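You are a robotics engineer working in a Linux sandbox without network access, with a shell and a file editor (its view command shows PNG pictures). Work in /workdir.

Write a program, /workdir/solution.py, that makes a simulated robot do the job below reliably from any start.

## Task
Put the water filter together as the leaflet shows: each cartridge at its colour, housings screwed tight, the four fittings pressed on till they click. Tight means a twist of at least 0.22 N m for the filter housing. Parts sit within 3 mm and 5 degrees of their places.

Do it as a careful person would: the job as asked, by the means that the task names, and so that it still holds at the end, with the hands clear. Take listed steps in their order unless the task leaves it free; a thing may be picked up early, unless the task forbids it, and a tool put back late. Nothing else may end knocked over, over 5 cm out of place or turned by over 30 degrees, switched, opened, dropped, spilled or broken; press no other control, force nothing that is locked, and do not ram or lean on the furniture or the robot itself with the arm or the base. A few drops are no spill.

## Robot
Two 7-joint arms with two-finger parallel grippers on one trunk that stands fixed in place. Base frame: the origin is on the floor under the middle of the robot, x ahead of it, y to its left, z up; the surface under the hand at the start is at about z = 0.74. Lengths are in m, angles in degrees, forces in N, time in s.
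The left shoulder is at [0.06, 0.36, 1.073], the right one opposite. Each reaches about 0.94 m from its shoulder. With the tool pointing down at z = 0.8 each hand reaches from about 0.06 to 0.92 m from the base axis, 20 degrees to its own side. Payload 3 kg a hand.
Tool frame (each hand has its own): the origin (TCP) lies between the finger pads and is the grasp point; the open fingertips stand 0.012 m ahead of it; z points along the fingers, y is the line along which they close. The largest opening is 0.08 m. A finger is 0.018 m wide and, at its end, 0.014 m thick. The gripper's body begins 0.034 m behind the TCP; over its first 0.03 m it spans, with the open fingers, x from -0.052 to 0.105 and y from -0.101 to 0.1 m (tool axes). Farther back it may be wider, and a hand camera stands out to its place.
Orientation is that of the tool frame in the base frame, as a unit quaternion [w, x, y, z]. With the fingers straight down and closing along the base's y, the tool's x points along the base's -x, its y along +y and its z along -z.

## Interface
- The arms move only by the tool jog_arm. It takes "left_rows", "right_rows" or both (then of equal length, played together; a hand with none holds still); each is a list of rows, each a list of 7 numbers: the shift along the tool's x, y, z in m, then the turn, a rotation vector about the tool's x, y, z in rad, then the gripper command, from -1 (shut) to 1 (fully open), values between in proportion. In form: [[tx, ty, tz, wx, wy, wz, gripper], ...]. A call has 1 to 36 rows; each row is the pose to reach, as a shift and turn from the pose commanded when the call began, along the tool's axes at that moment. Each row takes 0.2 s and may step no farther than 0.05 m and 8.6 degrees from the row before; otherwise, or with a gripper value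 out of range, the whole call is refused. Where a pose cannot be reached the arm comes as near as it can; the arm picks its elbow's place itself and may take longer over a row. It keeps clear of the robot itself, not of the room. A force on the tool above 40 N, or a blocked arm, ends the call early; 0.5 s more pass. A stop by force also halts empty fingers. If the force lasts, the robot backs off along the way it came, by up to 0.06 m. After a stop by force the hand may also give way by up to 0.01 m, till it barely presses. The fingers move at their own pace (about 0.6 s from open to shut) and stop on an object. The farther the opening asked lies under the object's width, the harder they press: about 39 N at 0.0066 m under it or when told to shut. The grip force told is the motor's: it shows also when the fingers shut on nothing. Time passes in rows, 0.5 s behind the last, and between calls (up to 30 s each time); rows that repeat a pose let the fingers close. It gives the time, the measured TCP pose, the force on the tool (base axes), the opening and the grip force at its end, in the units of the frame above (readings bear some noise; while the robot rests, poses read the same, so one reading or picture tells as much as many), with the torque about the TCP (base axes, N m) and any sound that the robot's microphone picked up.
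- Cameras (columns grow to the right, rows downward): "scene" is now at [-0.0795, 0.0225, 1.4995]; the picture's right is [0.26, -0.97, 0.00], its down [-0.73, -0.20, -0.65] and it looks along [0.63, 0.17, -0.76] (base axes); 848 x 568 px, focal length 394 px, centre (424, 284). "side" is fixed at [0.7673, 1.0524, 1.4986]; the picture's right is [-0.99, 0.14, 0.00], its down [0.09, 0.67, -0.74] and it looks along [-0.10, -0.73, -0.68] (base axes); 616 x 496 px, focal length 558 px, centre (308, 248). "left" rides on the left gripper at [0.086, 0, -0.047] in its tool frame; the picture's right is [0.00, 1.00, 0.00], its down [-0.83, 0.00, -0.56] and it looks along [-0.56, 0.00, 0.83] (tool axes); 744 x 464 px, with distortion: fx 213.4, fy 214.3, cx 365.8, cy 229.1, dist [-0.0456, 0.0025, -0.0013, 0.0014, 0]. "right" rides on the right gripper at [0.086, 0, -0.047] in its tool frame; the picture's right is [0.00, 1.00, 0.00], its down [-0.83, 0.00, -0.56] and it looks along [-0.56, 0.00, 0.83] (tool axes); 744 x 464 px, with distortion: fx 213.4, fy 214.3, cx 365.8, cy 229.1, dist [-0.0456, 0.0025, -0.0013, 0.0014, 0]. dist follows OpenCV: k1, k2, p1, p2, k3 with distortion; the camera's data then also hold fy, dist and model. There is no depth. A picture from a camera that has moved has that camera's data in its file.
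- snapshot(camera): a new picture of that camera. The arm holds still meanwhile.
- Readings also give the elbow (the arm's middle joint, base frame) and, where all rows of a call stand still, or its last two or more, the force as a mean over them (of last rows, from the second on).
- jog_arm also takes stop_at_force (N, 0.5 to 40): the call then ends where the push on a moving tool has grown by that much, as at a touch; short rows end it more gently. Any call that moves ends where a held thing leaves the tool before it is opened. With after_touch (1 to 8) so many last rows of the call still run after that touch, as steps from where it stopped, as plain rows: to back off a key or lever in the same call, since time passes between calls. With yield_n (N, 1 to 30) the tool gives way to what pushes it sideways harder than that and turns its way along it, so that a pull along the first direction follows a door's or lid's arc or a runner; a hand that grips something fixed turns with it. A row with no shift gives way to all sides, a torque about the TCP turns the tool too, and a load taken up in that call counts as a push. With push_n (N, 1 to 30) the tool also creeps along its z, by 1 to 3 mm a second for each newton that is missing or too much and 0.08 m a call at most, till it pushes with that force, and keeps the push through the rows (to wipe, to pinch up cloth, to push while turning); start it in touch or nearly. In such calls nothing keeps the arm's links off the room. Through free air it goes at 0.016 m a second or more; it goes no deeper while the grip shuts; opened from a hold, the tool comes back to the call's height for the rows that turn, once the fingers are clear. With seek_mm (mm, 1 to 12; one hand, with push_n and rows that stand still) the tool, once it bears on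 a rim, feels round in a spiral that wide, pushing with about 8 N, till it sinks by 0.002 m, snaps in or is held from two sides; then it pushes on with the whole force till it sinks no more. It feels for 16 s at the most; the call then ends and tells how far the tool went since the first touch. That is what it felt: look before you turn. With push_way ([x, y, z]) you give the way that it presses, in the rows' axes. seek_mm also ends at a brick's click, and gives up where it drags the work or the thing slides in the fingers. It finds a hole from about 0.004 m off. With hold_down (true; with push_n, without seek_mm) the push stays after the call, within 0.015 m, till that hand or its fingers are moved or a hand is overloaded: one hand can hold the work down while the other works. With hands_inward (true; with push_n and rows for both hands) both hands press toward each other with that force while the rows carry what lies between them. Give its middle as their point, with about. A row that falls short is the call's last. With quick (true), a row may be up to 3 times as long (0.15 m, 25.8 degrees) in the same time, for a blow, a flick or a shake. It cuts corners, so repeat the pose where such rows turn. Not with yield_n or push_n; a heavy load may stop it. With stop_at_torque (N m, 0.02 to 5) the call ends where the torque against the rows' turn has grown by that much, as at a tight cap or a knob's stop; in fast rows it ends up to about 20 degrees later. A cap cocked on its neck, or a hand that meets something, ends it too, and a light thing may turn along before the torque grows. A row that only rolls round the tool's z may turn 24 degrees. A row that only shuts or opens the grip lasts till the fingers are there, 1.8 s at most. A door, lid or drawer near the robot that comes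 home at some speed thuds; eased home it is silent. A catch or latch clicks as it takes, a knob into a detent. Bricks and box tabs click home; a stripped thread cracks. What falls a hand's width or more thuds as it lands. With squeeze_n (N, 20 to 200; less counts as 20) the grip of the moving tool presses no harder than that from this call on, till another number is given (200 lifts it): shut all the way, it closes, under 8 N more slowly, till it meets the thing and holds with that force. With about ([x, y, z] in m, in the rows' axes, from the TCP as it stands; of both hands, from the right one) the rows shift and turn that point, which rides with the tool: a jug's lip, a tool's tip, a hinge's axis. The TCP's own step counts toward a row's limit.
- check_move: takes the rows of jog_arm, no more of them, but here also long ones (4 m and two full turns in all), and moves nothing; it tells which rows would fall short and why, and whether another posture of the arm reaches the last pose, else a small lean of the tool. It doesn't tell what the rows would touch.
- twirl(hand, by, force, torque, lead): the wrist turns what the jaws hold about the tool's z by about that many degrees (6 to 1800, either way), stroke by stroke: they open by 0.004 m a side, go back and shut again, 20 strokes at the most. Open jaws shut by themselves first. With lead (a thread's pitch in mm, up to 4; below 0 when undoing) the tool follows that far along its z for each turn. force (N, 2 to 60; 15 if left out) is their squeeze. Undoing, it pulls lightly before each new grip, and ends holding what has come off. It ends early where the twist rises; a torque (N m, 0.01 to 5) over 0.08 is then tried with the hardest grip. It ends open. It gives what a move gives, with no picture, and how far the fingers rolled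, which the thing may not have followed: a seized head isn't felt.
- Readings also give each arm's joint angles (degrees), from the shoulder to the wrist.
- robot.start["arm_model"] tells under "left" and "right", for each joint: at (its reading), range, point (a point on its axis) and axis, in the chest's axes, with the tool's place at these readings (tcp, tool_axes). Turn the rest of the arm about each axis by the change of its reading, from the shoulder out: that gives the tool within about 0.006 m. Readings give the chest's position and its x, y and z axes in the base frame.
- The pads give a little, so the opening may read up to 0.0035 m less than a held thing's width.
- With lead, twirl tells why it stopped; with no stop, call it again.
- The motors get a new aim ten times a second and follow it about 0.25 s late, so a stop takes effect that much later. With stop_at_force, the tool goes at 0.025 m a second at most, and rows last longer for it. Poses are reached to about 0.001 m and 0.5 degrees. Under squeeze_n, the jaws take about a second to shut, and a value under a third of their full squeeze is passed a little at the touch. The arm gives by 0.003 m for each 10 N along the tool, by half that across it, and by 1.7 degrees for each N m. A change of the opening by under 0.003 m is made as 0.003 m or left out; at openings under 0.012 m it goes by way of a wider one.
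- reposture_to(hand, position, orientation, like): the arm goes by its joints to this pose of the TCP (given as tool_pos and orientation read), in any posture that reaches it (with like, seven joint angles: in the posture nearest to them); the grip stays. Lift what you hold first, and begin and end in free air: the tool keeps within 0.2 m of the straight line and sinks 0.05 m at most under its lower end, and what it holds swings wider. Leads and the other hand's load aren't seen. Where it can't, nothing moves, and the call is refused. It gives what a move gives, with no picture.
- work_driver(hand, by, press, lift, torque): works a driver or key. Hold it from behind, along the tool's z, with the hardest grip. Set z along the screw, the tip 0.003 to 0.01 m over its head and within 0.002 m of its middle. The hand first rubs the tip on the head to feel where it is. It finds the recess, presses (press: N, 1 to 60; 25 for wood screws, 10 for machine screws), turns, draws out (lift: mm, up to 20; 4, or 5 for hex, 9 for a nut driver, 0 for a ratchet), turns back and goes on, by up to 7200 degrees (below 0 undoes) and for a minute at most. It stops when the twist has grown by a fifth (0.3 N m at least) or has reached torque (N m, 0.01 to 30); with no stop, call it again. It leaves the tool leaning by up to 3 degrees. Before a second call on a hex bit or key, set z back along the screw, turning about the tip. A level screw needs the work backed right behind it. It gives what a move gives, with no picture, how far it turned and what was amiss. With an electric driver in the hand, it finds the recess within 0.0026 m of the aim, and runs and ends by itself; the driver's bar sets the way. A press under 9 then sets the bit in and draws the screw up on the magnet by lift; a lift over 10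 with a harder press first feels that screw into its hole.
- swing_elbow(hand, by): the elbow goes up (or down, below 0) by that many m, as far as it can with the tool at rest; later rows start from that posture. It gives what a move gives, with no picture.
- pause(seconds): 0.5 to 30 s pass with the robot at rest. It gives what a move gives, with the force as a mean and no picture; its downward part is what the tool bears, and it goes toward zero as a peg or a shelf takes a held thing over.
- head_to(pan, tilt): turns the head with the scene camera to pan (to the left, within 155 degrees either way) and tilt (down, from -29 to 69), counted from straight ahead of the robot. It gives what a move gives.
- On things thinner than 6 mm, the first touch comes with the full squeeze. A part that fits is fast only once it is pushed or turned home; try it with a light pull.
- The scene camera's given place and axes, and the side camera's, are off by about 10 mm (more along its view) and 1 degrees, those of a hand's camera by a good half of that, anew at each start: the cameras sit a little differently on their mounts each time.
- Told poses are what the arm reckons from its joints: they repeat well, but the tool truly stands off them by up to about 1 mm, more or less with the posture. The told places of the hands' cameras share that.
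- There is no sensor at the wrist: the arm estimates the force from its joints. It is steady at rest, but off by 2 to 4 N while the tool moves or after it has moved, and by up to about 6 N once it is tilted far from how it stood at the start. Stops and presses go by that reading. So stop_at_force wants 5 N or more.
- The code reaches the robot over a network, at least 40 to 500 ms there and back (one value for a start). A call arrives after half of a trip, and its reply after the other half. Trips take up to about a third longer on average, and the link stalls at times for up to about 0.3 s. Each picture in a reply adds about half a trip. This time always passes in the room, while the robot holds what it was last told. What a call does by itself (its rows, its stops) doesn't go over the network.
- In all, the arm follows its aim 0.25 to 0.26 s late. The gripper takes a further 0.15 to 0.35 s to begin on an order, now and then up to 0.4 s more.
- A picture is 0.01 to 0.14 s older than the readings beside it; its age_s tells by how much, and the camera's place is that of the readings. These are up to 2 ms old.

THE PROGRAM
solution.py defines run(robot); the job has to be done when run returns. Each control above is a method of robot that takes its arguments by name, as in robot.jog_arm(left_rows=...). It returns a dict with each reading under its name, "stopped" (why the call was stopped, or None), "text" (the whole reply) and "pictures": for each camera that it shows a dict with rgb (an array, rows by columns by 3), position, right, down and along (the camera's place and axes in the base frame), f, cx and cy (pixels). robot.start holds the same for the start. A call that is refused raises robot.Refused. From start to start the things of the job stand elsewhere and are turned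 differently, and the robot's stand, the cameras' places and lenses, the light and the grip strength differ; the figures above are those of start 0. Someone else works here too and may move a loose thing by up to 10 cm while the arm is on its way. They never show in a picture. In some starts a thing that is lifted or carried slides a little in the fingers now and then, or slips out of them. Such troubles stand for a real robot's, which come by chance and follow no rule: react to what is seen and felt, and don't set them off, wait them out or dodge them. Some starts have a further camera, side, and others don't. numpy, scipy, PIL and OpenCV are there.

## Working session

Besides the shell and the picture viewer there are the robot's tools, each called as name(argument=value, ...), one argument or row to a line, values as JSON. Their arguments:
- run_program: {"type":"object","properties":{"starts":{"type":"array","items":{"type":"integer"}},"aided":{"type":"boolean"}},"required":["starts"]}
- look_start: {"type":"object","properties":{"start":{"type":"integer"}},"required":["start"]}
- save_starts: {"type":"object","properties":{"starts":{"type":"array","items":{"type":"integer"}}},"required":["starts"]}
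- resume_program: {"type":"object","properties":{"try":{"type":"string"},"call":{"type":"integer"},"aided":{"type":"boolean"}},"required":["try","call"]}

Start 0 reads:
clock: 0.0
left_tool_pos: [0.3931, 0.5449, 0.994]
left_orientation: [0.0, 0.0, 1.0, 0.0]
left_ft_force: [0.0, 0.0, 0.0]
left_ft_torque: [0.0, 0.0, 0.0]
left_gripper_width: 0.0799
left_finger_force: 0.1
left_joint angles: [-31.3, -23.1, 2.3, 155.0, 1.3, 48.1, -30.0]
left_elbow: [0.021, 0.3321, 1.3961]
right_tool_pos: [0.4783, 0.0809, 1.0553]
right_orientation: [0.0, 0.0, 1.0, 0.0]
right_ft_force: [0.0, 0.0, 0.0]
right_ft_torque: [0.0, 0.0, 0.0]
right_gripper_width: 0.0799
right_finger_force: 0.2
right_joint angles: [41.4, 11.0, 5.5, 106.7, -1.2, 62.3, 47.3]
right_elbow: [0.1611, -0.2609, 1.367]
chest position: [0.0001, 0.0001, 1.0731]
chest axes: [[1.0, 0.0, 0.0], [0.0, 1.0, 0.0], [0.0, 0.0, 1.0]]
head pan, tilt: [14.9, 49.4]
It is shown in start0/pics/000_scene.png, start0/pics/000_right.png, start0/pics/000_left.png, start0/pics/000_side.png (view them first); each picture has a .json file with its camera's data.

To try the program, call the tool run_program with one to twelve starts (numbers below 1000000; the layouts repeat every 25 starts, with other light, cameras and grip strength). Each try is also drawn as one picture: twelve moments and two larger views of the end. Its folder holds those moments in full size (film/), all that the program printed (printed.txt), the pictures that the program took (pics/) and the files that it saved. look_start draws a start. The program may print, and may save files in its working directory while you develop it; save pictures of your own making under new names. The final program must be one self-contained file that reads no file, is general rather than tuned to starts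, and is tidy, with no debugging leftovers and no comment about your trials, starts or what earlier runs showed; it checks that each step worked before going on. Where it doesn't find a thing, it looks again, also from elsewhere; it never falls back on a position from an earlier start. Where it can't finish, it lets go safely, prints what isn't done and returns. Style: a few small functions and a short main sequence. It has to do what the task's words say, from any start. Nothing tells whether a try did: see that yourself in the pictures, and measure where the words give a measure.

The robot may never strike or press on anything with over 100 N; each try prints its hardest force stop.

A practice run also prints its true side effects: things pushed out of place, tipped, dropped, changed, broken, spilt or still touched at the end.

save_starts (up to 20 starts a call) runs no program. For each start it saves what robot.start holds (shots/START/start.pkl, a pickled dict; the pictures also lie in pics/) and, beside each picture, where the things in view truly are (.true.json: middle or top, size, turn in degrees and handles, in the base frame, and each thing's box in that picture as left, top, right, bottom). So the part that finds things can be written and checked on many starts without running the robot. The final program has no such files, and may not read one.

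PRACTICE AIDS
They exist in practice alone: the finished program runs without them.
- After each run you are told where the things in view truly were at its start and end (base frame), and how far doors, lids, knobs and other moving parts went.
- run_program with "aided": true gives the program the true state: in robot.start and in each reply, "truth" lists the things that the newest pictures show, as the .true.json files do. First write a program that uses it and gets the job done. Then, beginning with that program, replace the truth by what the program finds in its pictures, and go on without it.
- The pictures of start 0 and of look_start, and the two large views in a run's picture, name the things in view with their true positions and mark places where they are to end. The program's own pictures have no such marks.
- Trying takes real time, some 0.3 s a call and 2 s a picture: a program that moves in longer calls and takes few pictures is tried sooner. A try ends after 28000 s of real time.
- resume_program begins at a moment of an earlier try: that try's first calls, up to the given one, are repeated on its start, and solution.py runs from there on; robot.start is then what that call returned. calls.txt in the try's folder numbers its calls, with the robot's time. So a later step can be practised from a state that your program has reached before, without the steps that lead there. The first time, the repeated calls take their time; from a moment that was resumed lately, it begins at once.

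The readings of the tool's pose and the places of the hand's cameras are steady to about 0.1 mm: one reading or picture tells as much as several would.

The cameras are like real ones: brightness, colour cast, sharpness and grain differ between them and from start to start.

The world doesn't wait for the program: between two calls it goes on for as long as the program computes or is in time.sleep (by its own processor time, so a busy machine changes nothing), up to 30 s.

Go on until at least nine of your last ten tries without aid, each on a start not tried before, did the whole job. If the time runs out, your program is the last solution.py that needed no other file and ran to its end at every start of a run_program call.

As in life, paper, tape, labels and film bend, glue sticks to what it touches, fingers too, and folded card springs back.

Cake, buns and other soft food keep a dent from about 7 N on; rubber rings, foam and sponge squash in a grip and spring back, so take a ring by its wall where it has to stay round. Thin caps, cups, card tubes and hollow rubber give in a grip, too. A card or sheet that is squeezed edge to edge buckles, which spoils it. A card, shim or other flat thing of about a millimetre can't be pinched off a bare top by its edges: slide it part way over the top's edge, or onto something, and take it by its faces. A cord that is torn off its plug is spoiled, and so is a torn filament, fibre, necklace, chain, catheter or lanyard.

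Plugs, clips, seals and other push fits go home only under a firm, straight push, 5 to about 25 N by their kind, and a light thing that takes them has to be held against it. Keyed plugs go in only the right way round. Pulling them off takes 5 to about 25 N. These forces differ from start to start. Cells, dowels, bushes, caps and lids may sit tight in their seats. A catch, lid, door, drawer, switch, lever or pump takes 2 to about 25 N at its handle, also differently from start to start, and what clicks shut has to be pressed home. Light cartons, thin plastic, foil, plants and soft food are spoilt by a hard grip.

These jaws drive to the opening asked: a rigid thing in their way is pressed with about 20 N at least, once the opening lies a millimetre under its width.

```bash
cd /workdir; ls -laR . | head -50; cat start0/pics/*.json; nproc; free -g; python3 -c "import cv2, scipy, numpy; print(cv2.__version__, scipy.__version__, numpy.__version__)"; pip list 2>/dev/null
```

```text
.:
total 16
drwxr-xr-x  4 agent agent 4096 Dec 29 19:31 .
drwxr-xr-x 22 root  root  4096 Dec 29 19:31 ..
drwxr-xr-x  2 agent agent 4096 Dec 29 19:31 pics
drwxr-xr-x  3 agent agent 4096 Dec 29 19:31 start0

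./pics:
total 8
drwxr-xr-x 2 agent agent 4096 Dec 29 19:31 .
drwxr-xr-x 4 agent agent 4096 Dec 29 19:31 ..

./start0:
total 12
drwxr-xr-x 3 agent agent 4096 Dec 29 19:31 .
drwxr-xr-x 4 agent agent 4096 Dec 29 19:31 ..
drwxr-xr-x 2 agent agent 4096 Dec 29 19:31 pics

./start0/pics:
total 2424
drwxr-xr-x 2 agent agent   4096 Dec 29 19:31 .
drwxr-xr-x 3 agent agent   4096 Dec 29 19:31 ..
-rw-r--r-- 1 agent agent    269 Jan  1  1970 000_left.json
-rw-r--r-- 1 agent agent 512182 Jan  1  1970 000_left.png
-rw-r--r-- 1 agent agent    272 Jan  1  1970 000_right.json
-rw-r--r-- 1 agent agent 573279 Jan  1  1970 000_right.png
-rw-r--r-- 1 agent agent    198 Jan  1  1970 000_scene.json
-rw-r--r-- 1 agent agent 820148 Jan  1  1970 000_scene.png
-rw-r--r-- 1 agent agent    198 Jan  1  1970 000_side.json
-rw-r--r-- 1 agent agent 542110 Jan  1  1970 000_side.png
{"position": [0.3071, 0.545, 1.0418], "right": [0.0, 1.0, -0.0003], "down": [0.8265, 0.0001, 0.563], "along": [0.563, -0.0002, -0.8265], "f": 213.4, "cx": 365.8, "cy": 229.1, "fy": 214.3, "dist": [-0.0456, 0.0025, -0.0013, 0.0014, 0], "model": "radial", "age_s": 0.055}{"position": [0.393, 0.0805, 1.1034], "right": [0.0004, 1.0, 0.0001], "down": [0.8265, -0.0004, 0.563], "along": [0.563, -0.0001, -0.8265], "f": 213.4, "cx": 365.8, "cy": 229.1, "fy": 214.3, "dist": [-0.0456, 0.0025, -0.0013, 0.0014, 0], "model": "radial", "age_s": 0.027}{"position": [-0.0795, 0.0225, 1.4995], "right": [0.2571, -0.9664, 0.0], "down": [-0.7335, -0.1952, -0.6511], "along": [0.6292, 0.1674, -0.759], "f": 393.7, "cx": 424.0, "cy": 284.0, "age_s": 0.046}{"position": [0.7673, 1.0524, 1.4986], "right": [-0.9904, 0.1382, 0.0], "down": [0.0933, 0.6689, -0.7374], "along": [-0.1019, -0.7304, -0.6754], "f": 557.8, "cx": 308.0, "cy": 248.0, "age_s": 0.049}2
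               total        used        free      shared  buff/cache   available
Mem:               3           0           3           0           0           3
Swap:              0           0           0
4.12.0 1.16.1 2.3.5
```

View /workdir/start0/pics/000_scene.png

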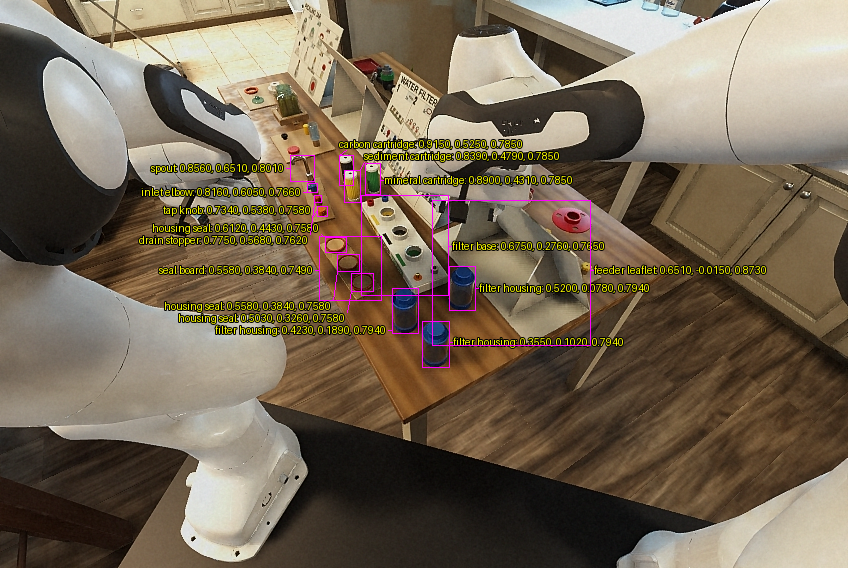

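View /workdir/start0/pics/000_right.png

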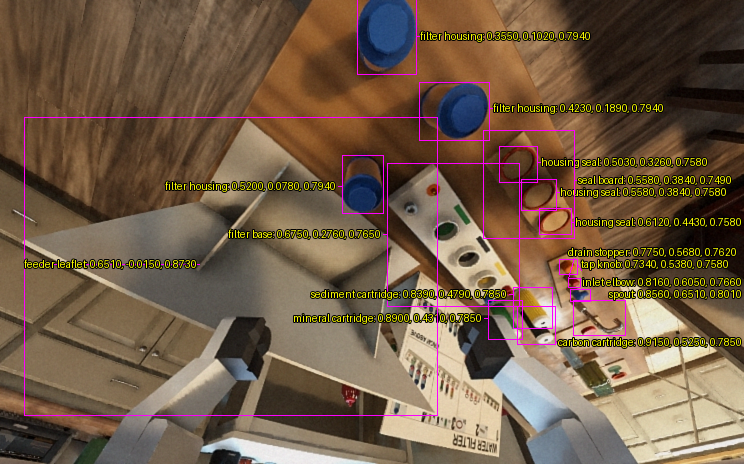

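View /workdir/start0/pics/000_left.png

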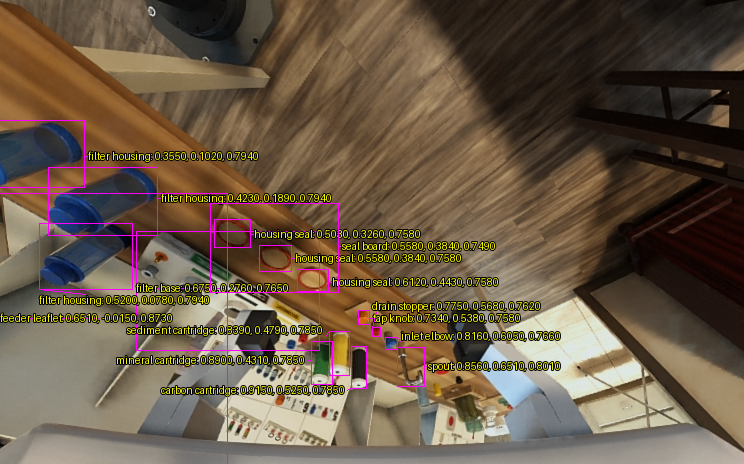

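View /workdir/start0/pics/000_side.png

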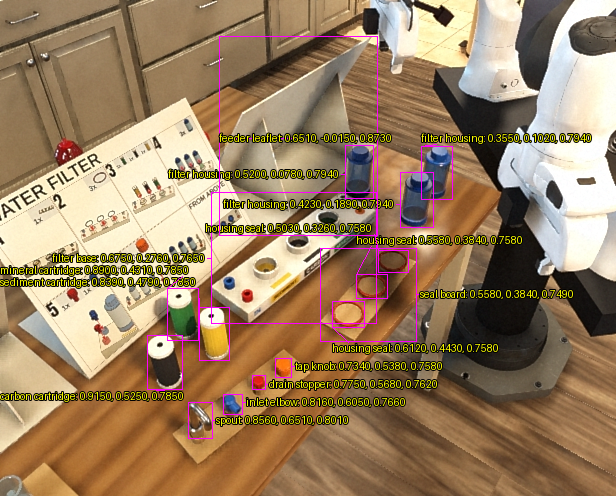

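save_starts(
  starts=[0,1,2,3,4,5,6,7,8,9,10,11,12,13,14,15,16,17,18,19],
)

```text
shots/0: start.pkl, pics/000_scene.true.json, pics/000_right.true.json, pics/000_left.true.json, pics/000_side.true.json
shots/1: start.pkl, pics/000_scene.true.json, pics/000_right.true.json, pics/000_left.true.json, pics/000_side.true.json
shots/2: start.pkl, pics/000_scene.true.json, pics/000_right.true.json, pics/000_left.true.json, pics/000_side.true.json
shots/3: start.pkl, pics/000_scene.true.json, pics/000_right.true.json, pics/000_left.true.json, pics/000_side.true.json
shots/4: start.pkl, pics/000_scene.true.json, pics/000_right.true.json, pics/000_left.true.json, pics/000_side.true.json
shots/5: start.pkl, pics/000_scene.true.json, pics/000_right.true.json, pics/000_left.true.json, pics/000_side.true.json
shots/6: start.pkl, pics/000_scene.true.json, pics/000_right.true.json, pics/000_left.true.json, pics/000_side.true.json
shots/7: start.pkl, pics/000_scene.true.json, pics/000_right.true.json, pics/000_left.true.json, pics/000_side.true.json
shots/8: start.pkl, pics/000_scene.true.json, pics/000_right.true.json, pics/000_left.true.json, pics/000_side.true.json
shots/9: start.pkl, pics/000_scene.true.json, pics/000_right.true.json, pics/000_left.true.json, pics/000_side.true.json
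shots/10: start.pkl, pics/000_scene.true.json, pics/000_right.true.json, pics/000_left.true.json, pics/000_side.true.json
shots/11: start.pkl, pics/000_scene.true.json, pics/000_right.true.json, pics/000_left.true.json, pics/000_side.true.json
shots/12: start.pkl, pics/000_scene.true.json, pics/000_right.true.json, pics/000_left.true.json, pics/000_side.true.json
shots/13: start.pkl, pics/000_scene.true.json, pics/000_right.true.json, pics/000_left.true.json, pics/000_side.true.json
shots/14: start.pkl, pics/000_scene.true.json, pics/000_right.true.json, pics/000_left.true.json, pics/000_side.true.json
shots/15: start.pkl, pics/000_scene.true.json, pics/000_right.true.json, pics/000_left.true.json, pics/000_side.true.json
shots/16: start.pkl, pics/000_scene.true.json, pics/000_right.true.json, pics/000_left.true.json, pics/000_side.true.json
shots/17: start.pkl, pics/000_scene.true.json, pics/000_right.true.json, pics/000_left.true.json, pics/000_side.true.json
shots/18: start.pkl, pics/000_scene.true.json, pics/000_right.true.json, pics/000_left.true.json, pics/000_side.true.json
shots/19: start.pkl, pics/000_scene.true.json, pics/000_right.true.json, pics/000_left.true.json, pics/000_side.true.json
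```

save_starts(
  starts=[20,21,22,23,24],
)

```text
shots/20: start.pkl, pics/000_scene.true.json, pics/000_right.true.json, pics/000_left.true.json, pics/000_side.true.json
shots/21: start.pkl, pics/000_scene.true.json, pics/000_right.true.json, pics/000_left.true.json, pics/000_side.true.json
shots/22: start.pkl, pics/000_scene.true.json, pics/000_right.true.json, pics/000_left.true.json, pics/000_side.true.json
shots/23: start.pkl, pics/000_scene.true.json, pics/000_right.true.json, pics/000_left.true.json, pics/000_side.true.json
shots/24: start.pkl, pics/000_scene.true.json, pics/000_right.true.json, pics/000_left.true.json, pics/000_side.true.json
```

```bash
cd /workdir; ls shots/0 shots/0/pics; cat shots/0/pics/000_scene.true.json; python3 -c "
import pickle
d=pickle.load(open('shots/0/start.pkl','rb'))
for k,v in d.items():
    if k=='pictures':
        for c,p in v.items(): print(c,{a:(b if a!='rgb' else b.shape) for a,b in p.items()})
    else: print(k,repr(v))
"
```

```text
shots/0:
pics
start.pkl

shots/0/pics:
000_left.json
000_left.png
000_left.true.json
000_right.json
000_right.png
000_right.true.json
000_scene.json
000_scene.png
000_scene.true.json
000_side.json
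000_side.png
000_side.true.json
{"time_s": 0.0, "things": [{"name": "filter base", "centre": [0.675, 0.276, 0.765], "size": [0.37, 0.096, 0.05], "yaw": -139.0, "tilt": 0, "foot_top_z": [0.74, 0.79], "box": [361, 195, 448, 295]}, {"name": "housing seal", "centre": [0.612, 0.443, 0.758], "size": [0.057, 0.057, 0.004], "yaw": -133.0, "tilt": 0, "foot_top_z": [0.756, 0.761], "box": [325, 237, 346, 252]}, {"name": "sediment cartridge", "centre": [0.839, 0.479, 0.785], "size": [0.038, 0.038, 0.09], "yaw": -147.0, "tilt": 0, "foot_top_z": [0.74, 0.83], "box": [344, 170, 360, 202]}, {"name": "housing seal", "centre": [0.558, 0.384, 0.758], "size": [0.057, 0.057, 0.004], "yaw": -133.0, "tilt": 0, "foot_top_z": [0.756, 0.761], "box": [337, 254, 359, 271]}, {"name": "carbon cartridge", "centre": [0.915, 0.525, 0.785], "size": [0.038, 0.038, 0.09], "yaw": -112.0, "tilt": 0, "foot_top_z": [0.74, 0.83], "box": [339, 155, 353, 185]}, {"name": "housing seal", "centre": [0.503, 0.326, 0.758], "size": [0.057, 0.057, 0.004], "yaw": -133.0, "tilt": 0, "foot_top_z": [0.756, 0.761], "box": [351, 273, 373, 291]}, {"name": "mineral cartridge", "centre": [0.89, 0.431, 0.785], "size": [0.038, 0.038, 0.09], "yaw": -127.0, "tilt": 0, "foot_top_z": [0.74, 0.83], "box": [365, 163, 380, 194]}, {"name": "filter housing", "centre": [0.52, 0.078, 0.794], "size": [0.057, 0.057, 0.108], "yaw": -131.0, "tilt": 0, "foot_top_z": [0.74, 0.848], "box": [449, 266, 475, 310]}, {"name": "filter housing", "centre": [0.423, 0.189, 0.794], "size": [0.057, 0.057, 0.108], "yaw": -155.0, "tilt": 0, "foot_top_z": [0.74, 0.848], "box": [392, 288, 418, 333]}, {"name": "filter housing", "centre": [0.355, 0.102, 0.794], "size": [0.057, 0.057, 0.108], "yaw": -108.0, "tilt": 0, "foot_top_z": [0.74, 0.848], "box": [422, 321, 449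, 367]}, {"name": "spout", "centre": [0.856, 0.651, 0.801], "size": [0.019, 0.053, 0.106], "yaw": -144.0, "tilt": 3, "foot_top_z": [0.747, 0.855], "box": [290, 155, 314, 181]}, {"name": "tap knob", "centre": [0.734, 0.538, 0.758], "size": [0.025, 0.025, 0.019], "yaw": -144.0, "tilt": 0, "foot_top_z": [0.748, 0.767], "box": [317, 206, 327, 216]}, {"name": "inlet elbow", "centre": [0.816, 0.605, 0.766], "size": [0.018, 0.029, 0.036], "yaw": -144.0, "tilt": 0, "foot_top_z": [0.749, 0.784], "box": [307, 183, 317, 192]}, {"name": "drain stopper", "centre": [0.775, 0.568, 0.762], "size": [0.018, 0.018, 0.026], "yaw": -144.0, "tilt": 0, "foot_top_z": [0.748, 0.775], "box": [314, 195, 321, 202]}, {"name": "feeder leaflet", "centre": [0.651, -0.015, 0.873], "size": [0.42, 0.193, 0.265], "yaw": 45.0, "tilt": 0, "foot_top_z": [0.74, 1.005], "box": [432, 200, 590, 345]}, {"name": "seal board", "centre": [0.558, 0.384, 0.749], "size": [0.23, 0.07, 0.018], "yaw": -133.0, "tilt": 0, "foot_top_z": [0.74, 0.758], "box": [319, 236, 381, 300]}]}stopped None
text 'clock: 0.0\nleft_tool_pos: [0.3931, 0.5449, 0.994]\nleft_orientation: [0.0, 0.0, 1.0, 0.0]\nleft_ft_force: [0.0, 0.0, 0.0]\nleft_ft_torque: [0.0, 0.0, 0.0]\nleft_gripper_width: 0.0799\nleft_finger_force: 0.1\nleft_joint angles: [-31.3, -23.1, 2.3, 155.0, 1.3, 48.1, -30.0]\nleft_elbow: [0.021, 0.3321, 1.3961]\nright_tool_pos: [0.4783, 0.0809, 1.0553]\nright_orientation: [0.0, 0.0, 1.0, 0.0]\nright_ft_force: [0.0, 0.0, 0.0]\nright_ft_torque: [0.0, 0.0, 0.0]\nright_gripper_width: 0.0799\nright_finger_force: 0.2\nright_joint angles: [41.4, 11.0, 5.5, 106.7, -1.2, 62.3, 47.3]\nright_elbow: [0.1611, -0.2609, 1.367]\nchest position: [0.0001, 0.0001, 1.0731]\nchest axes: [[1.0, 0.0, 0.0], [0.0, 1.0, 0.0], [0.0, 0.0, 1.0]]\nhead pan, tilt: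 [14.9, 49.4]'
clock 0.0
left_tool_pos [0.3931, 0.5449, 0.994]
left_orientation [0.0, 0.0, 1.0, 0.0]
left_ft_force [0.0, 0.0, 0.0]
left_ft_torque [0.0, 0.0, 0.0]
left_gripper_width 0.0799
left_finger_force 0.1
left_joint angles [-31.3, -23.1, 2.3, 155.0, 1.3, 48.1, -30.0]
left_elbow [0.021, 0.3321, 1.3961]
right_tool_pos [0.4783, 0.0809, 1.0553]
right_orientation [0.0, 0.0, 1.0, 0.0]
right_ft_force [0.0, 0.0, 0.0]
right_ft_torque [0.0, 0.0, 0.0]
right_gripper_width 0.0799
right_finger_force 0.2
right_joint angles [41.4, 11.0, 5.5, 106.7, -1.2, 62.3, 47.3]
right_elbow [0.1611, -0.2609, 1.367]
chest position [0.0001, 0.0001, 1.0731]
chest axes [[1.0, 0.0, 0.0], [0.0, 1.0, 0.0], [0.0, 0.0, 1.0]]
head pan, tilt [14.9, 49.4]
scene {'position': array([-0.0795,  0.0225,  1.4995]), 'right': array([ 0.2571, -0.9664,  0.    ]), 'down': array([-0.7335, -0.1952, -0.6511]), 'along': array([ 0.6292,  0.1674, -0.759 ]), 'f': 393.7, 'cx': 424.0, 'cy': 284.0, 'age_s': 0.046, 'rgb': (568, 848, 3)}
right {'position': array([0.393 , 0.0805, 1.1034]), 'right': array([4.e-04, 1.e+00, 1.e-04]), 'down': array([ 8.265e-01, -4.000e-04,  5.630e-01]), 'along': array([ 5.630e-01, -1.000e-04, -8.265e-01]), 'f': 213.4, 'cx': 365.8, 'cy': 229.1, 'fy': 214.3, 'dist': array([-0.0456,  0.0025, -0.0013,  0.0014,  0.    ]), 'model': 'radial', 'age_s': 0.027, 'rgb': (464, 744, 3)}
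left {'position': array([0.3071, 0.545 , 1.0418]), 'right': array([ 0.e+00,  1.e+00, -3.e-04]), 'down': array([8.265e-01, 1.000e-04, 5.630e-01]), 'along': array([ 5.630e-01, -2.000e-04, -8.265e-01]), 'f': 213.4, 'cx': 365.8, 'cy': 229.1, 'fy': 214.3, 'dist': array([-0.0456,  0.0025, -0.0013,  0.0014,  0.    ]), 'model': 'radial', 'age_s': 0.055, 'rgb': (464, 744, 3)}
side {'position': array([0.7673, 1.0524, 1.4986]), 'right': array([-0.9904,  0.1382,  0.    ]), 'down': array([ 0.0933,  0.6689, -0.7374]), 'along': array([-0.1019, -0.7304, -0.6754]), 'f': 557.8, 'cx': 308.0, 'cy': 248.0, 'age_s': 0.049, 'rgb': (496, 616, 3)}
arm_model {'left': {'at': [-31.32, -23.11, 2.33, 154.97, 1.26, 48.12, -29.98], 'range': [[-164.0, 164.0], [-99.0, 99.0], [-164.0, 164.0], [6.0, 174.0], [-164.0, 164.0], [-33.0, 179.0], [-209.0, 119.0]], 'point': [[0.06, 0.36, 0.0], [0.06, 0.36, 0.0], [-0.0459, 0.2955, 0.2906], [0.0206, 0.3321, 0.323], [0.3168, 0.5011, 0.1281], [0.3168, 0.5011, 0.1281], [0.393, 0.5451, 0.0211]], 'axis': [[0.0, 0.0, -1.0], [-0.5199, 0.8543, 0.0], [0.3352, 0.204, -0.9198], [-0.4875, 0.873, 0.0159], [-0.6449, -0.3723, 0.6675], [-0.5003, 0.8658, -0.0004], [-0.0003, 0.0003, 1.0]], 'slides': [False, False, False, False, False, False, False], 'tcp': [0.393, 0.545, -0.0789], 'tool_axes': [[-1.0, -0.0007, -0.0003], [-0.0007, 1.0, -0.0003], [0.0003, -0.0003, -1.0]]}, 'right': {'at': [41.37, 11.04, 5.48, 106.68, -1.18, 62.29, 47.28], 'range': [[-164.0, 164.0], [-99.0, 99.0], [-164.0, 164.0], [6.0, 174.0], [-164.0, 164.0], [-33.0, 179.0], [-209.0, 119.0]], 'point': [[0.06, -0.36, 0.0], [0.06, -0.36, 0.0], [0.1054, -0.32, 0.3102], [0.1607, -0.2608, 0.2944], [0.4186, 0.0161, 0.1892], [0.4186, 0.0161, 0.1892], [0.4783, 0.0808, 0.0822]], 'axis': [[0.0, 0.0, 1.0], [-0.6609, 0.7505, 0.0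], [0.1437, 0.1265, 0.9815], [-0.7282, 0.6851, 0.0183], [0.6007, 0.6508, -0.4644], [-0.7348, 0.6782, 0.0001], [0.0004, 0.0006, -1.0]], 'slides': [False, False, False, False, False, False, False], 'tcp': [0.4784, 0.0809, -0.0178], 'tool_axes': [[-1.0, -0.0003, -0.0004], [-0.0003, 1.0, 0.0006], [0.0004, 0.0006, -1.0]]}}
```

```bash
cd /workdir; mkdir -p tmp; cat > tmp/truths.py <<'E'
import json,glob,pickle
for s in range(25):
    T={}
    for f in glob.glob(f'shots/{s}/pics/*.true.json'):
        for t in json.load(open(f))['things']:
            T[(t['name'],tuple(t['centre']))]=t
    d=pickle.load(open(f'shots/{s}/start.pkl','rb'))
    print('==',s,list(d['pictures']),d['left_tool_pos'],d['right_tool_pos'],d['left_orientation'],d['head pan, tilt'],d['chest position'])
    for k in sorted(T):
        t=T[k]; print('   ',t['name'],t['centre'],t['size'],t['yaw'],t['tilt'],t['foot_top_z'],{a:b for a,b in t.items() if a not in('name','centre','size','yaw','tilt','foot_top_z','box')} or '')
E
python3 tmp/truths.py > tmp/truths.txt; head -110 tmp/truths.txt; grep == tmp/truths.txt; grep "filter base" tmp/truths.txt
```

```text
== 0 ['scene', 'right', 'left', 'side'] [0.3931, 0.5449, 0.994] [0.4783, 0.0809, 1.0553] [0.0, 0.0, 1.0, 0.0] [14.9, 49.4] [0.0001, 0.0001, 1.0731]
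    carbon cartridge [0.915, 0.525, 0.785] [0.038, 0.038, 0.09] -112.0 0 [0.74, 0.83] 
    drain stopper [0.775, 0.568, 0.762] [0.018, 0.018, 0.026] -144.0 0 [0.748, 0.775] 
    feeder leaflet [0.651, -0.015, 0.873] [0.42, 0.193, 0.265] 45.0 0 [0.74, 1.005] 
    filter base [0.675, 0.276, 0.765] [0.37, 0.096, 0.05] -139.0 0 [0.74, 0.79] 
    filter housing [0.355, 0.102, 0.794] [0.057, 0.057, 0.108] -108.0 0 [0.74, 0.848] 
    filter housing [0.423, 0.189, 0.794] [0.057, 0.057, 0.108] -155.0 0 [0.74, 0.848] 
    filter housing [0.52, 0.078, 0.794] [0.057, 0.057, 0.108] -131.0 0 [0.74, 0.848] 
    housing seal [0.503, 0.326, 0.758] [0.057, 0.057, 0.004] -133.0 0 [0.756, 0.761] 
    housing seal [0.558, 0.384, 0.758] [0.057, 0.057, 0.004] -133.0 0 [0.756, 0.761] 
    housing seal [0.612, 0.443, 0.758] [0.057, 0.057, 0.004] -133.0 0 [0.756, 0.761] 
    inlet elbow [0.816, 0.605, 0.766] [0.018, 0.029, 0.036] -144.0 0 [0.749, 0.784] 
    mineral cartridge [0.89, 0.431, 0.785] [0.038, 0.038, 0.09] -127.0 0 [0.74, 0.83] 
    seal board [0.558, 0.384, 0.749] [0.23, 0.07, 0.018] -133.0 0 [0.74, 0.758] 
    sediment cartridge [0.839, 0.479, 0.785] [0.038, 0.038, 0.09] -147.0 0 [0.74, 0.83] 
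    spout [0.856, 0.651, 0.801] [0.019, 0.053, 0.106] -144.0 3 [0.747, 0.855] 
    tap knob [0.734, 0.538, 0.758] [0.025, 0.025, 0.019] -144.0 0 [0.748, 0.767] 
== 1 ['scene', 'right', 'left', 'side'] [0.4474, 0.4773, 1.0338] [0.5966, 0.007, 1.0189] [0.001, 0.0, 1.0, 0.0] [15.6, 48.4] [-0.0, -0.0002, 1.0731]
    carbon cartridge [0.918, 0.574, 0.785] [0.038, 0.038, 0.09] -106.0 0 [0.74, 0.83] 
    drain stopper [0.757, 0.549, 0.762] [0.018, 0.018, 0.026] -133.0 0 [0.748, 0.775] 
    feeder leaflet [0.651, -0.015, 0.873] [0.42, 0.193, 0.265] 45.0 0 [0.74, 1.005] 
    filter base [0.658, 0.28, 0.765] [0.37, 0.096, 0.05] -131.0 0 [0.74, 0.79] 
    filter housing [0.342, 0.107, 0.794] [0.057, 0.057, 0.108] -103.0 0 [0.74, 0.848] 
    filter housing [0.408, 0.236, 0.794] [0.057, 0.057, 0.108] -133.0 0 [0.74, 0.848] 
    filter housing [0.511, 0.077, 0.794] [0.057, 0.057, 0.108] -149.0 0 [0.74, 0.848] 
    housing seal [0.515, 0.307, 0.758] [0.057, 0.057, 0.004] -134.0 0 [0.756, 0.761] 
    housing seal [0.571, 0.365, 0.758] [0.057, 0.057, 0.004] -134.0 0 [0.756, 0.761] 
    housing seal [0.626, 0.423, 0.758] [0.057, 0.057, 0.004] -134.0 0 [0.756, 0.761] 
    inlet elbow [0.79, 0.593, 0.766] [0.018, 0.029, 0.036] -133.0 0 [0.749, 0.784] 
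    mineral cartridge [0.902, 0.47, 0.785] [0.038, 0.038, 0.09] -106.0 0 [0.74, 0.83] 
    seal board [0.571, 0.365, 0.749] [0.23, 0.07, 0.018] -134.0 0 [0.74, 0.758] 
    sediment cartridge [0.807, 0.481, 0.785] [0.038, 0.038, 0.09] -161.0 0 [0.74, 0.83] 
    spout [0.821, 0.646, 0.801] [0.019, 0.053, 0.106] -133.0 3 [0.747, 0.855] 
    tap knob [0.723, 0.512, 0.758] [0.025, 0.025, 0.019] -133.0 0 [0.748, 0.767] 
== 2 ['scene', 'right', 'left', 'side'] [0.3875, 0.5483, 1.0697] [0.4783, 0.0818, 1.0758] [0.0, 0.001, 1.0, 0.0] [15.6, 47.9] [0.0, 0.0002, 1.073]
    carbon cartridge [0.908, 0.624, 0.785] [0.038, 0.038, 0.09] -124.0 0 [0.74, 0.83] 
    drain stopper [0.744, 0.519, 0.762] [0.018, 0.018, 0.026] -134.0 0 [0.748, 0.775] 
    feeder leaflet [0.651, -0.015, 0.873] [0.42, 0.193, 0.265] 45.0 0 [0.74, 1.005] 
    filter base [0.672, 0.274, 0.765] [0.37, 0.096, 0.05] -139.0 0 [0.74, 0.79] 
    filter housing [0.354, 0.132, 0.794] [0.057, 0.057, 0.108] -107.0 0 [0.74, 0.848] 
    filter housing [0.436, 0.178, 0.794] [0.057, 0.057, 0.108] -140.0 0 [0.74, 0.848] 
    filter housing [0.521, 0.065, 0.794] [0.057, 0.057, 0.108] -145.0 0 [0.74, 0.848] 
    housing seal [0.509, 0.319, 0.758] [0.057, 0.057, 0.004] -132.0 0 [0.756, 0.761] 
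    housing seal [0.561, 0.379, 0.758] [0.057, 0.057, 0.004] -132.0 0 [0.756, 0.761] 
    housing seal [0.614, 0.439, 0.758] [0.057, 0.057, 0.004] -132.0 0 [0.756, 0.761] 
    inlet elbow [0.779, 0.562, 0.766] [0.018, 0.029, 0.036] -134.0 0 [0.749, 0.784] 
    mineral cartridge [0.93, 0.473, 0.785] [0.038, 0.038, 0.09] -141.0 0 [0.74, 0.83] 
    seal board [0.562, 0.379, 0.749] [0.23, 0.07, 0.018] -131.0 0 [0.74, 0.758] 
    sediment cartridge [0.828, 0.501, 0.785] [0.038, 0.038, 0.09] -135.0 0 [0.74, 0.83] 
    spout [0.811, 0.614, 0.801] [0.019, 0.053, 0.106] -134.0 3 [0.747, 0.855] 
    tap knob [0.709, 0.483, 0.758] [0.025, 0.025, 0.019] -134.0 0 [0.748, 0.767] 
== 3 ['scene', 'right', 'left', 'side'] [0.4209, 0.4243, 1.0611] [0.5415, 0.0298, 1.0379] [-0.001, 0.0, 1.0, 0.0] [15.1, 45.3] [-0.0, -0.0, 1.0731]
    carbon cartridge [0.894, 0.563, 0.785] [0.038, 0.038, 0.09] -148.0 0 [0.74, 0.83] 
    drain stopper [0.734, 0.571, 0.762] [0.018, 0.018, 0.026] -130.0 0 [0.748, 0.775] 
    feeder leaflet [0.651, -0.015, 0.873] [0.42, 0.193, 0.265] 45.0 0 [0.74, 1.005] 
    filter base [0.657, 0.292, 0.765] [0.37, 0.096, 0.05] -137.0 0 [0.74, 0.79] 
    filter housing [0.424, 0.155, 0.794] [0.057, 0.057, 0.108] -162.0 0 [0.74, 0.848] 
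    filter housing [0.441, 0.004, 0.794] [0.057, 0.057, 0.108] -133.0 0 [0.74, 0.848] 
    filter housing [0.513, 0.091, 0.794] [0.057, 0.057, 0.108] -153.0 0 [0.74, 0.848] 
    housing seal [0.542, 0.34, 0.758] [0.057, 0.057, 0.004] -129.0 0 [0.756, 0.761] 
    housing seal [0.591, 0.402, 0.758] [0.057, 0.057, 0.004] -129.0 0 [0.756, 0.761] 
    housing seal [0.641, 0.465, 0.758] [0.057, 0.057, 0.004] -129.0 0 [0.756, 0.761] 
    inlet elbow [0.764, 0.617, 0.766] [0.018, 0.029, 0.036] -130.0 0 [0.749, 0.784] 
    mineral cartridge [0.942, 0.522, 0.785] [0.038, 0.038, 0.09] -149.0 0 [0.74, 0.83] 
    seal board [0.592, 0.402, 0.749] [0.23, 0.07, 0.018] -128.0 0 [0.74, 0.758] 
    sediment cartridge [0.825, 0.506, 0.785] [0.038, 0.038, 0.09] -142.0 0 [0.74, 0.83] 
    spout [0.792, 0.672, 0.801] [0.019, 0.053, 0.106] -130.0 3 [0.747, 0.855] 
    tap knob [0.702, 0.533, 0.758] [0.025, 0.025, 0.019] -130.0 0 [0.748, 0.767] 
== 4 ['scene', 'right', 'left', 'side'] [0.4695, 0.4806, 1.0026] [0.485, -0.0079, 0.9977] [0.0, 0.0, 1.0, 0.0] [16.4, 47.5] [0.0001, 0.0001, 1.073]
    carbon cartridge [0.936, 0.608, 0.785] [0.038, 0.038, 0.09] -128.0 0 [0.74, 0.83] 
    drain stopper [0.755, 0.586, 0.762] [0.018, 0.018, 0.026] -137.0 0 [0.748, 0.775] 
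    feeder leaflet [0.651, -0.015, 0.873] [0.42, 0.193, 0.265] 45.0 0 [0.74, 1.005] 
    filter base [0.655, 0.279, 0.765] [0.37, 0.096, 0.05] -134.0 0 [0.74, 0.79] 
    filter housing [0.4, 0.005, 0.794] [0.057, 0.057, 0.108] -140.0 0 [0.74, 0.848] 
    filter housing [0.427, 0.203, 0.794] [0.057, 0.057, 0.108] -110.0 0 [0.74, 0.848] 
    filter housing [0.496, 0.091, 0.794] [0.057, 0.057, 0.108] -142.0 0 [0.74, 0.848] 
    housing seal [0.472, 0.291, 0.758] [0.057, 0.057, 0.004] -141.0 0 [0.756, 0.761] 
    housing seal [0.533, 0.342, 0.758] [0.057, 0.057, 0.004] -141.0 0 [0.756, 0.761] 
    housing seal [0.595, 0.393, 0.758] [0.057, 0.057, 0.004] -141.0 0 [0.756, 0.761] 
    inlet elbow [0.791, 0.628, 0.766] [0.018, 0.029, 0.036] -137.0 0 [0.749, 0.784] 
    mineral cartridge [0.878, 0.513, 0.785] [0.038, 0.038, 0.09] -124.0 0 [0.74, 0.83] 
    seal board [0.534, 0.342, 0.749] [0.23, 0.07, 0.018] -140.0 0 [0.74, 0.758] 
    sediment cartridge [0.856, 0.453, 0.785] [0.038, 0.038, 0.09] -137.0 0 [0.74, 0.83] 
    spout [0.826, 0.679, 0.801] [0.019, 0.053, 0.106] -137.0 3 [0.747, 0.855] 
    tap knob [0.719, 0.552, 0.758] [0.025, 0.025, 0.019] -137.0 0 [0.748, 0.767] 
== 5 ['scene', 'right', 'left', 'side'] [0.194, 0.7582, 1.0281] [0.4834, 0.0378, 1.0519] [0.0, 0.0, 1.0, 0.001] [21.1, 47.9] [-0.0001, -0.0001, 1.073]
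    carbon cartridge [0.827, 0.557, 0.785] [0.038, 0.038, 0.09] -149.0 0 [0.74, 0.83] 
    drain stopper [0.732, 0.573, 0.762] [0.018, 0.018, 0.026] -131.0 0 [0.748, 0.775] 
    feeder flower [0.689, -0.216, 0.763] [0.025, 0.025, 0.024] 45.0 0 [0.751, 0.775] 
    feeder leaflet [0.651, -0.015, 0.873] [0.42, 0.193, 0.265] 45.0 0 [0.74, 1.005] 
    filter base [0.664, 0.286, 0.765] [0.37, 0.096, 0.05] -139.0 0 [0.74, 0.79] 
    filter housing [0.369, 0.063, 0.794] [0.057, 0.057, 0.108] -128.0 0 [0.74, 0.848] 
    filter housing [0.45, 0.139, 0.794] [0.057, 0.057, 0.108] -105.0 0 [0.74, 0.848] 
    filter housing [0.51, 0.055, 0.794] [0.057, 0.057, 0.108] -138.0 0 [0.74, 0.848] 
    housing seal [0.533, 0.33, 0.758] [0.057, 0.057, 0.004] -132.0 0 [0.756, 0.761] 
    housing seal [0.585, 0.391, 0.758] [0.057, 0.057, 0.004] -132.0 0 [0.756, 0.761] 
    housing seal [0.638, 0.451, 0.758] [0.057, 0.057, 0.004] -132.0 0 [0.756, 0.761] 
    inlet elbow [0.764, 0.618, 0.766] [0.018, 0.029, 0.036] -131.0 0 [0.749, 0.784] 
    mineral cartridge [0.911, 0.506, 0.785] [0.038, 0.038, 0.09] -134.0 0 [0.74, 0.83] 
    sediment cartridge [0.776, 0.502, 0.785] [0.038, 0.038, 0.09] -131.0 0 [0.74, 0.83] 
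    spout [0.793, 0.672, 0.801] [0.019, 0.053, 0.106] -131.0 3 [0.747, 0.855] 
    tap knob [0.699, 0.536, 0.758] [0.025, 0.025, 0.019] -131.0 0 [0.748, 0.767] 
== 6 ['scene', 'right', 'left', 'side'] [0.3751, 0.5573, 1.0204] [0.4827, 0.0491, 1.0335] [0.0, 0.0, 1.0, 0.0] [21.9, 46.7] [0.0, 0.0, 1.0729]
    carbon cartridge [0.919, 0.466, 0.785] [0.038, 0.038, 0.09] -142.0 0 [0.74, 0.83] 
    drain stopper [0.768, 0.57, 0.762] [0.018, 0.018, 0.026] -125.0 0 [0.748, 0.775] 
    feeder leaflet [0.651, -0.015, 0.873] [0.42, 0.193, 0.265] 45.0 0 [0.74, 1.005] 
    filter base [0.696, 0.277, 0.765] [0.37, 0.096, 0.05] -133.0 0 [0.74, 0.79] 
    filter housing [0.368, 0.182, 0.794] [0.057, 0.057, 0.108] -120.0 0 [0.74, 0.848] 
    filter housing [0.452, 0.119, 0.794] [0.057, 0.057, 0.108] -129.0 0 [0.74, 0.848] 
    filter housing [0.519, 0.075, 0.794] [0.057, 0.057, 0.108] -131.0 0 [0.74, 0.848] 
== 0 ['scene', 'right', 'left', 'side'] [0.3931, 0.5449, 0.994] [0.4783, 0.0809, 1.0553] [0.0, 0.0, 1.0, 0.0] [14.9, 49.4] [0.0001, 0.0001, 1.0731]
== 1 ['scene', 'right', 'left', 'side'] [0.4474, 0.4773, 1.0338] [0.5966, 0.007, 1.0189] [0.001, 0.0, 1.0, 0.0] [15.6, 48.4] [-0.0, -0.0002, 1.0731]
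== 2 ['scene', 'right', 'left', 'side'] [0.3875, 0.5483, 1.0697] [0.4783, 0.0818, 1.0758] [0.0, 0.001, 1.0, 0.0] [15.6, 47.9] [0.0, 0.0002, 1.073]
== 3 ['scene', 'right', 'left', 'side'] [0.4209, 0.4243, 1.0611] [0.5415, 0.0298, 1.0379] [-0.001, 0.0, 1.0, 0.0] [15.1, 45.3] [-0.0, -0.0, 1.0731]
== 4 ['scene', 'right', 'left', 'side'] [0.4695, 0.4806, 1.0026] [0.485, -0.0079, 0.9977] [0.0, 0.0, 1.0, 0.0] [16.4, 47.5] [0.0001, 0.0001, 1.073]
== 5 ['scene', 'right', 'left', 'side'] [0.194, 0.7582, 1.0281] [0.4834, 0.0378, 1.0519] [0.0, 0.0, 1.0, 0.001] [21.1, 47.9] [-0.0001, -0.0001, 1.073]
== 6 ['scene', 'right', 'left', 'side'] [0.3751, 0.5573, 1.0204] [0.4827, 0.0491, 1.0335] [0.0, 0.0, 1.0, 0.0] [21.9, 46.7] [0.0, 0.0, 1.0729]
== 7 ['scene', 'right', 'left', 'side'] [0.387, 0.4278, 1.0721] [0.6207, 0.0375, 1.0502] [0.0, 0.0, 1.0, 0.0] [17.5, 47.2] [0.0, -0.0, 1.0729]
== 8 ['scene', 'right', 'left', 'side'] [0.3813, 0.5091, 1.0783] [0.4848, 0.0064, 0.9931] [-0.001, 0.001, 1.0, 0.001] [11.6, 48.6] [0.0, -0.0, 1.073]
== 9 ['scene', 'right', 'left', 'side'] [0.3159, 0.4628, 1.0967] [0.4791, 0.0775, 0.9992] [0.001, 0.0, 1.0, 0.0] [23.3, 49.7] [0.0002, 0.0, 1.073]
== 10 ['scene', 'right', 'left', 'side'] [0.2019, 0.755, 1.0366] [0.4072, 0.0528, 1.0974] [0.0, 0.0, 1.0, 0.0] [15.2, 48.1] [-0.0002, -0.0001, 1.0731]
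== 11 ['scene', 'right', 'left', 'side'] [0.4307, 0.4733, 1.0492] [0.4818, 0.0578, 1.0027] [0.0, -0.001, 1.0, -0.001] [21.3, 47.3] [-0.0, -0.0002, 1.0731]
== 12 ['scene', 'right', 'left', 'side'] [0.4192, 0.501, 1.0769] [0.4851, 0.0126, 1.0783] [0.0, 0.001, 1.0, 0.0] [17.8, 47.3] [-0.0001, -0.0001, 1.073]
== 13 ['scene', 'right', 'left', 'side'] [0.4174, 0.4779, 1.0189] [0.4849, 0.0202, 1.0151] [0.0, 0.0, 1.0, 0.0] [15.3, 50.3] [0.0001, 0.0, 1.0729]
== 14 ['scene', 'right', 'left', 'side'] [0.4104, 0.5313, 1.0036] [0.4856, 0.0116, 1.0577] [-0.001, 0.0, 1.0, 0.0] [18.2, 46.9] [0.0, -0.0002, 1.0731]
== 15 ['scene', 'right', 'left', 'side'] [0.3398, 0.3995, 1.092] [0.4848, 0.0185, 1.0117] [0.0, 0.0, 1.0, 0.0] [20.5, 48.6] [-0.0, 0.0001, 1.073]
== 16 ['scene', 'right', 'left', 'side'] [0.4242, 0.5206, 0.9945] [0.4853, 0.0058, 1.0784] [0.0, 0.0, 1.0, 0.0] [23.7, 47.6] [0.0001, -0.0001, 1.0728]
== 17 ['scene', 'right', 'left', 'side'] [0.3923, 0.5453, 1.0089] [0.4784, 0.0807, 1.0661] [0.0, -0.001, 1.0, 0.0] [20.8, 46.5] [0.0001, 0.0, 1.0731]
== 18 ['scene', 'right', 'left', 'side'] [0.3308, 0.4035, 1.055] [0.4823, 0.0531, 1.0157] [0.0, 0.0, 1.0, 0.0] [13.8, 46.8] [0.0, -0.0001, 1.073]
== 19 ['scene', 'right', 'left', 'side'] [0.3471, 0.4182, 1.0896] [0.4082, 0.0413, 1.0977] [0.0, 0.0, 1.0, 0.0] [20.1, 48.1] [-0.0, -0.0, 1.073]
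== 20 ['scene', 'right', 'left', 'side'] [0.3718, 0.4163, 1.0589] [0.4056, 0.0619, 1.0762] [0.0, 0.0, 1.0, 0.0] [19.4, 48.5] [-0.0, 0.0001, 1.073]
== 21 ['scene', 'right', 'left', 'side'] [0.3463, 0.491, 1.0543] [0.4795, 0.0741, 1.0368] [0.0, 0.0, 1.0, 0.0] [21.8, 46.6] [-0.0001, -0.0, 1.0731]
== 22 ['scene', 'right', 'left', 'side'] [0.3863, 0.5405, 1.0781] [0.4076, 0.0486, 1.0976] [0.0, 0.0, 1.0, 0.0] [31.0, 47.5] [0.0001, 0.0, 1.0731]
== 23 ['scene', 'right', 'left', 'side'] [0.3907, 0.4577, 1.0397] [0.483, 0.0504, 1.0314] [0.0, 0.001, 1.0, 0.0] [30.0, 46.0] [0.0002, 0.0, 1.0731]
== 24 ['scene', 'right', 'left', 'side'] [0.4221, 0.4224, 1.0988] [0.4847, -0.0183, 0.991] [0.0, 0.0, 1.0, 0.0] [17.9, 46.9] [-0.0001, -0.0, 1.073]
    filter base [0.675, 0.276, 0.765] [0.37, 0.096, 0.05] -139.0 0 [0.74, 0.79] 
    filter base [0.658, 0.28, 0.765] [0.37, 0.096, 0.05] -131.0 0 [0.74, 0.79] 
    filter base [0.672, 0.274, 0.765] [0.37, 0.096, 0.05] -139.0 0 [0.74, 0.79] 
    filter base [0.657, 0.292, 0.765] [0.37, 0.096, 0.05] -137.0 0 [0.74, 0.79] 
    filter base [0.655, 0.279, 0.765] [0.37, 0.096, 0.05] -134.0 0 [0.74, 0.79] 
    filter base [0.664, 0.286, 0.765] [0.37, 0.096, 0.05] -139.0 0 [0.74, 0.79] 
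    filter base [0.696, 0.277, 0.765] [0.37, 0.096, 0.05] -133.0 0 [0.74, 0.79] 
    filter base [0.682, 0.284, 0.765] [0.37, 0.096, 0.05] -142.0 0 [0.74, 0.79] 
    filter base [0.684, 0.287, 0.765] [0.37, 0.096, 0.05] -127.0 0 [0.74, 0.79] 
    filter base [0.699, 0.277, 0.765] [0.37, 0.096, 0.05] -133.0 0 [0.74, 0.79] 
    filter base [0.67, 0.291, 0.765] [0.37, 0.096, 0.05] -134.0 0 [0.74, 0.79] 
    filter base [0.668, 0.288, 0.765] [0.37, 0.096, 0.05] -131.0 0 [0.74, 0.79] 
    filter base [0.659, 0.297, 0.765] [0.37, 0.096, 0.05] -133.0 0 [0.74, 0.79] 
    filter base [0.687, 0.29, 0.765] [0.37, 0.096, 0.05] -139.0 0 [0.74, 0.79] 
    filter base [0.683, 0.292, 0.765] [0.37, 0.096, 0.05] -137.0 0 [0.74, 0.79] 
    filter base [0.683, 0.261, 0.765] [0.37, 0.096, 0.05] -136.0 0 [0.74, 0.79] 
    filter base [0.677, 0.278, 0.765] [0.37, 0.096, 0.05] -135.0 0 [0.74, 0.79] 
    filter base [0.654, 0.274, 0.765] [0.37, 0.096, 0.05] -139.0 0 [0.74, 0.79] 
    filter base [0.658, 0.267, 0.765] [0.37, 0.096, 0.05] -139.0 0 [0.74, 0.79] 
    filter base [0.647, 0.274, 0.765] [0.37, 0.096, 0.05] -136.0 0 [0.74, 0.79] 
    filter base [0.656, 0.265, 0.765] [0.37, 0.096, 0.05] -139.0 0 [0.74, 0.79] 
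    filter base [0.683, 0.268, 0.765] [0.37, 0.096, 0.05] -140.0 0 [0.74, 0.79] 
    filter base [0.677, 0.284, 0.765] [0.37, 0.096, 0.05] -143.0 0 [0.74, 0.79] 
    filter base [0.697, 0.283, 0.765] [0.37, 0.096, 0.05] -138.0 0 [0.74, 0.79] 
    filter base [0.675, 0.261, 0.765] [0.37, 0.096, 0.05] -137.0 0 [0.74, 0.79] 
```

```bash
cd /workdir; python3 -c "
import cv2,numpy as np
for k in range(3):
    ims=[cv2.imread(f'shots/{s}/pics/000_scene.png') for s in range(k*9,min(25,k*9+9))]
    ims=[cv2.resize(i,(636,426),interpolation=cv2.INTER_AREA) for i in ims]
    while len(ims)<9: ims.append(ims[0]*0)
    cv2.imwrite(f'tmp/m{k}.png',np.vstack([np.hstack(ims[i*3:i*3+3]) for i in range(3)]))
"
```

```text
(no output)
```

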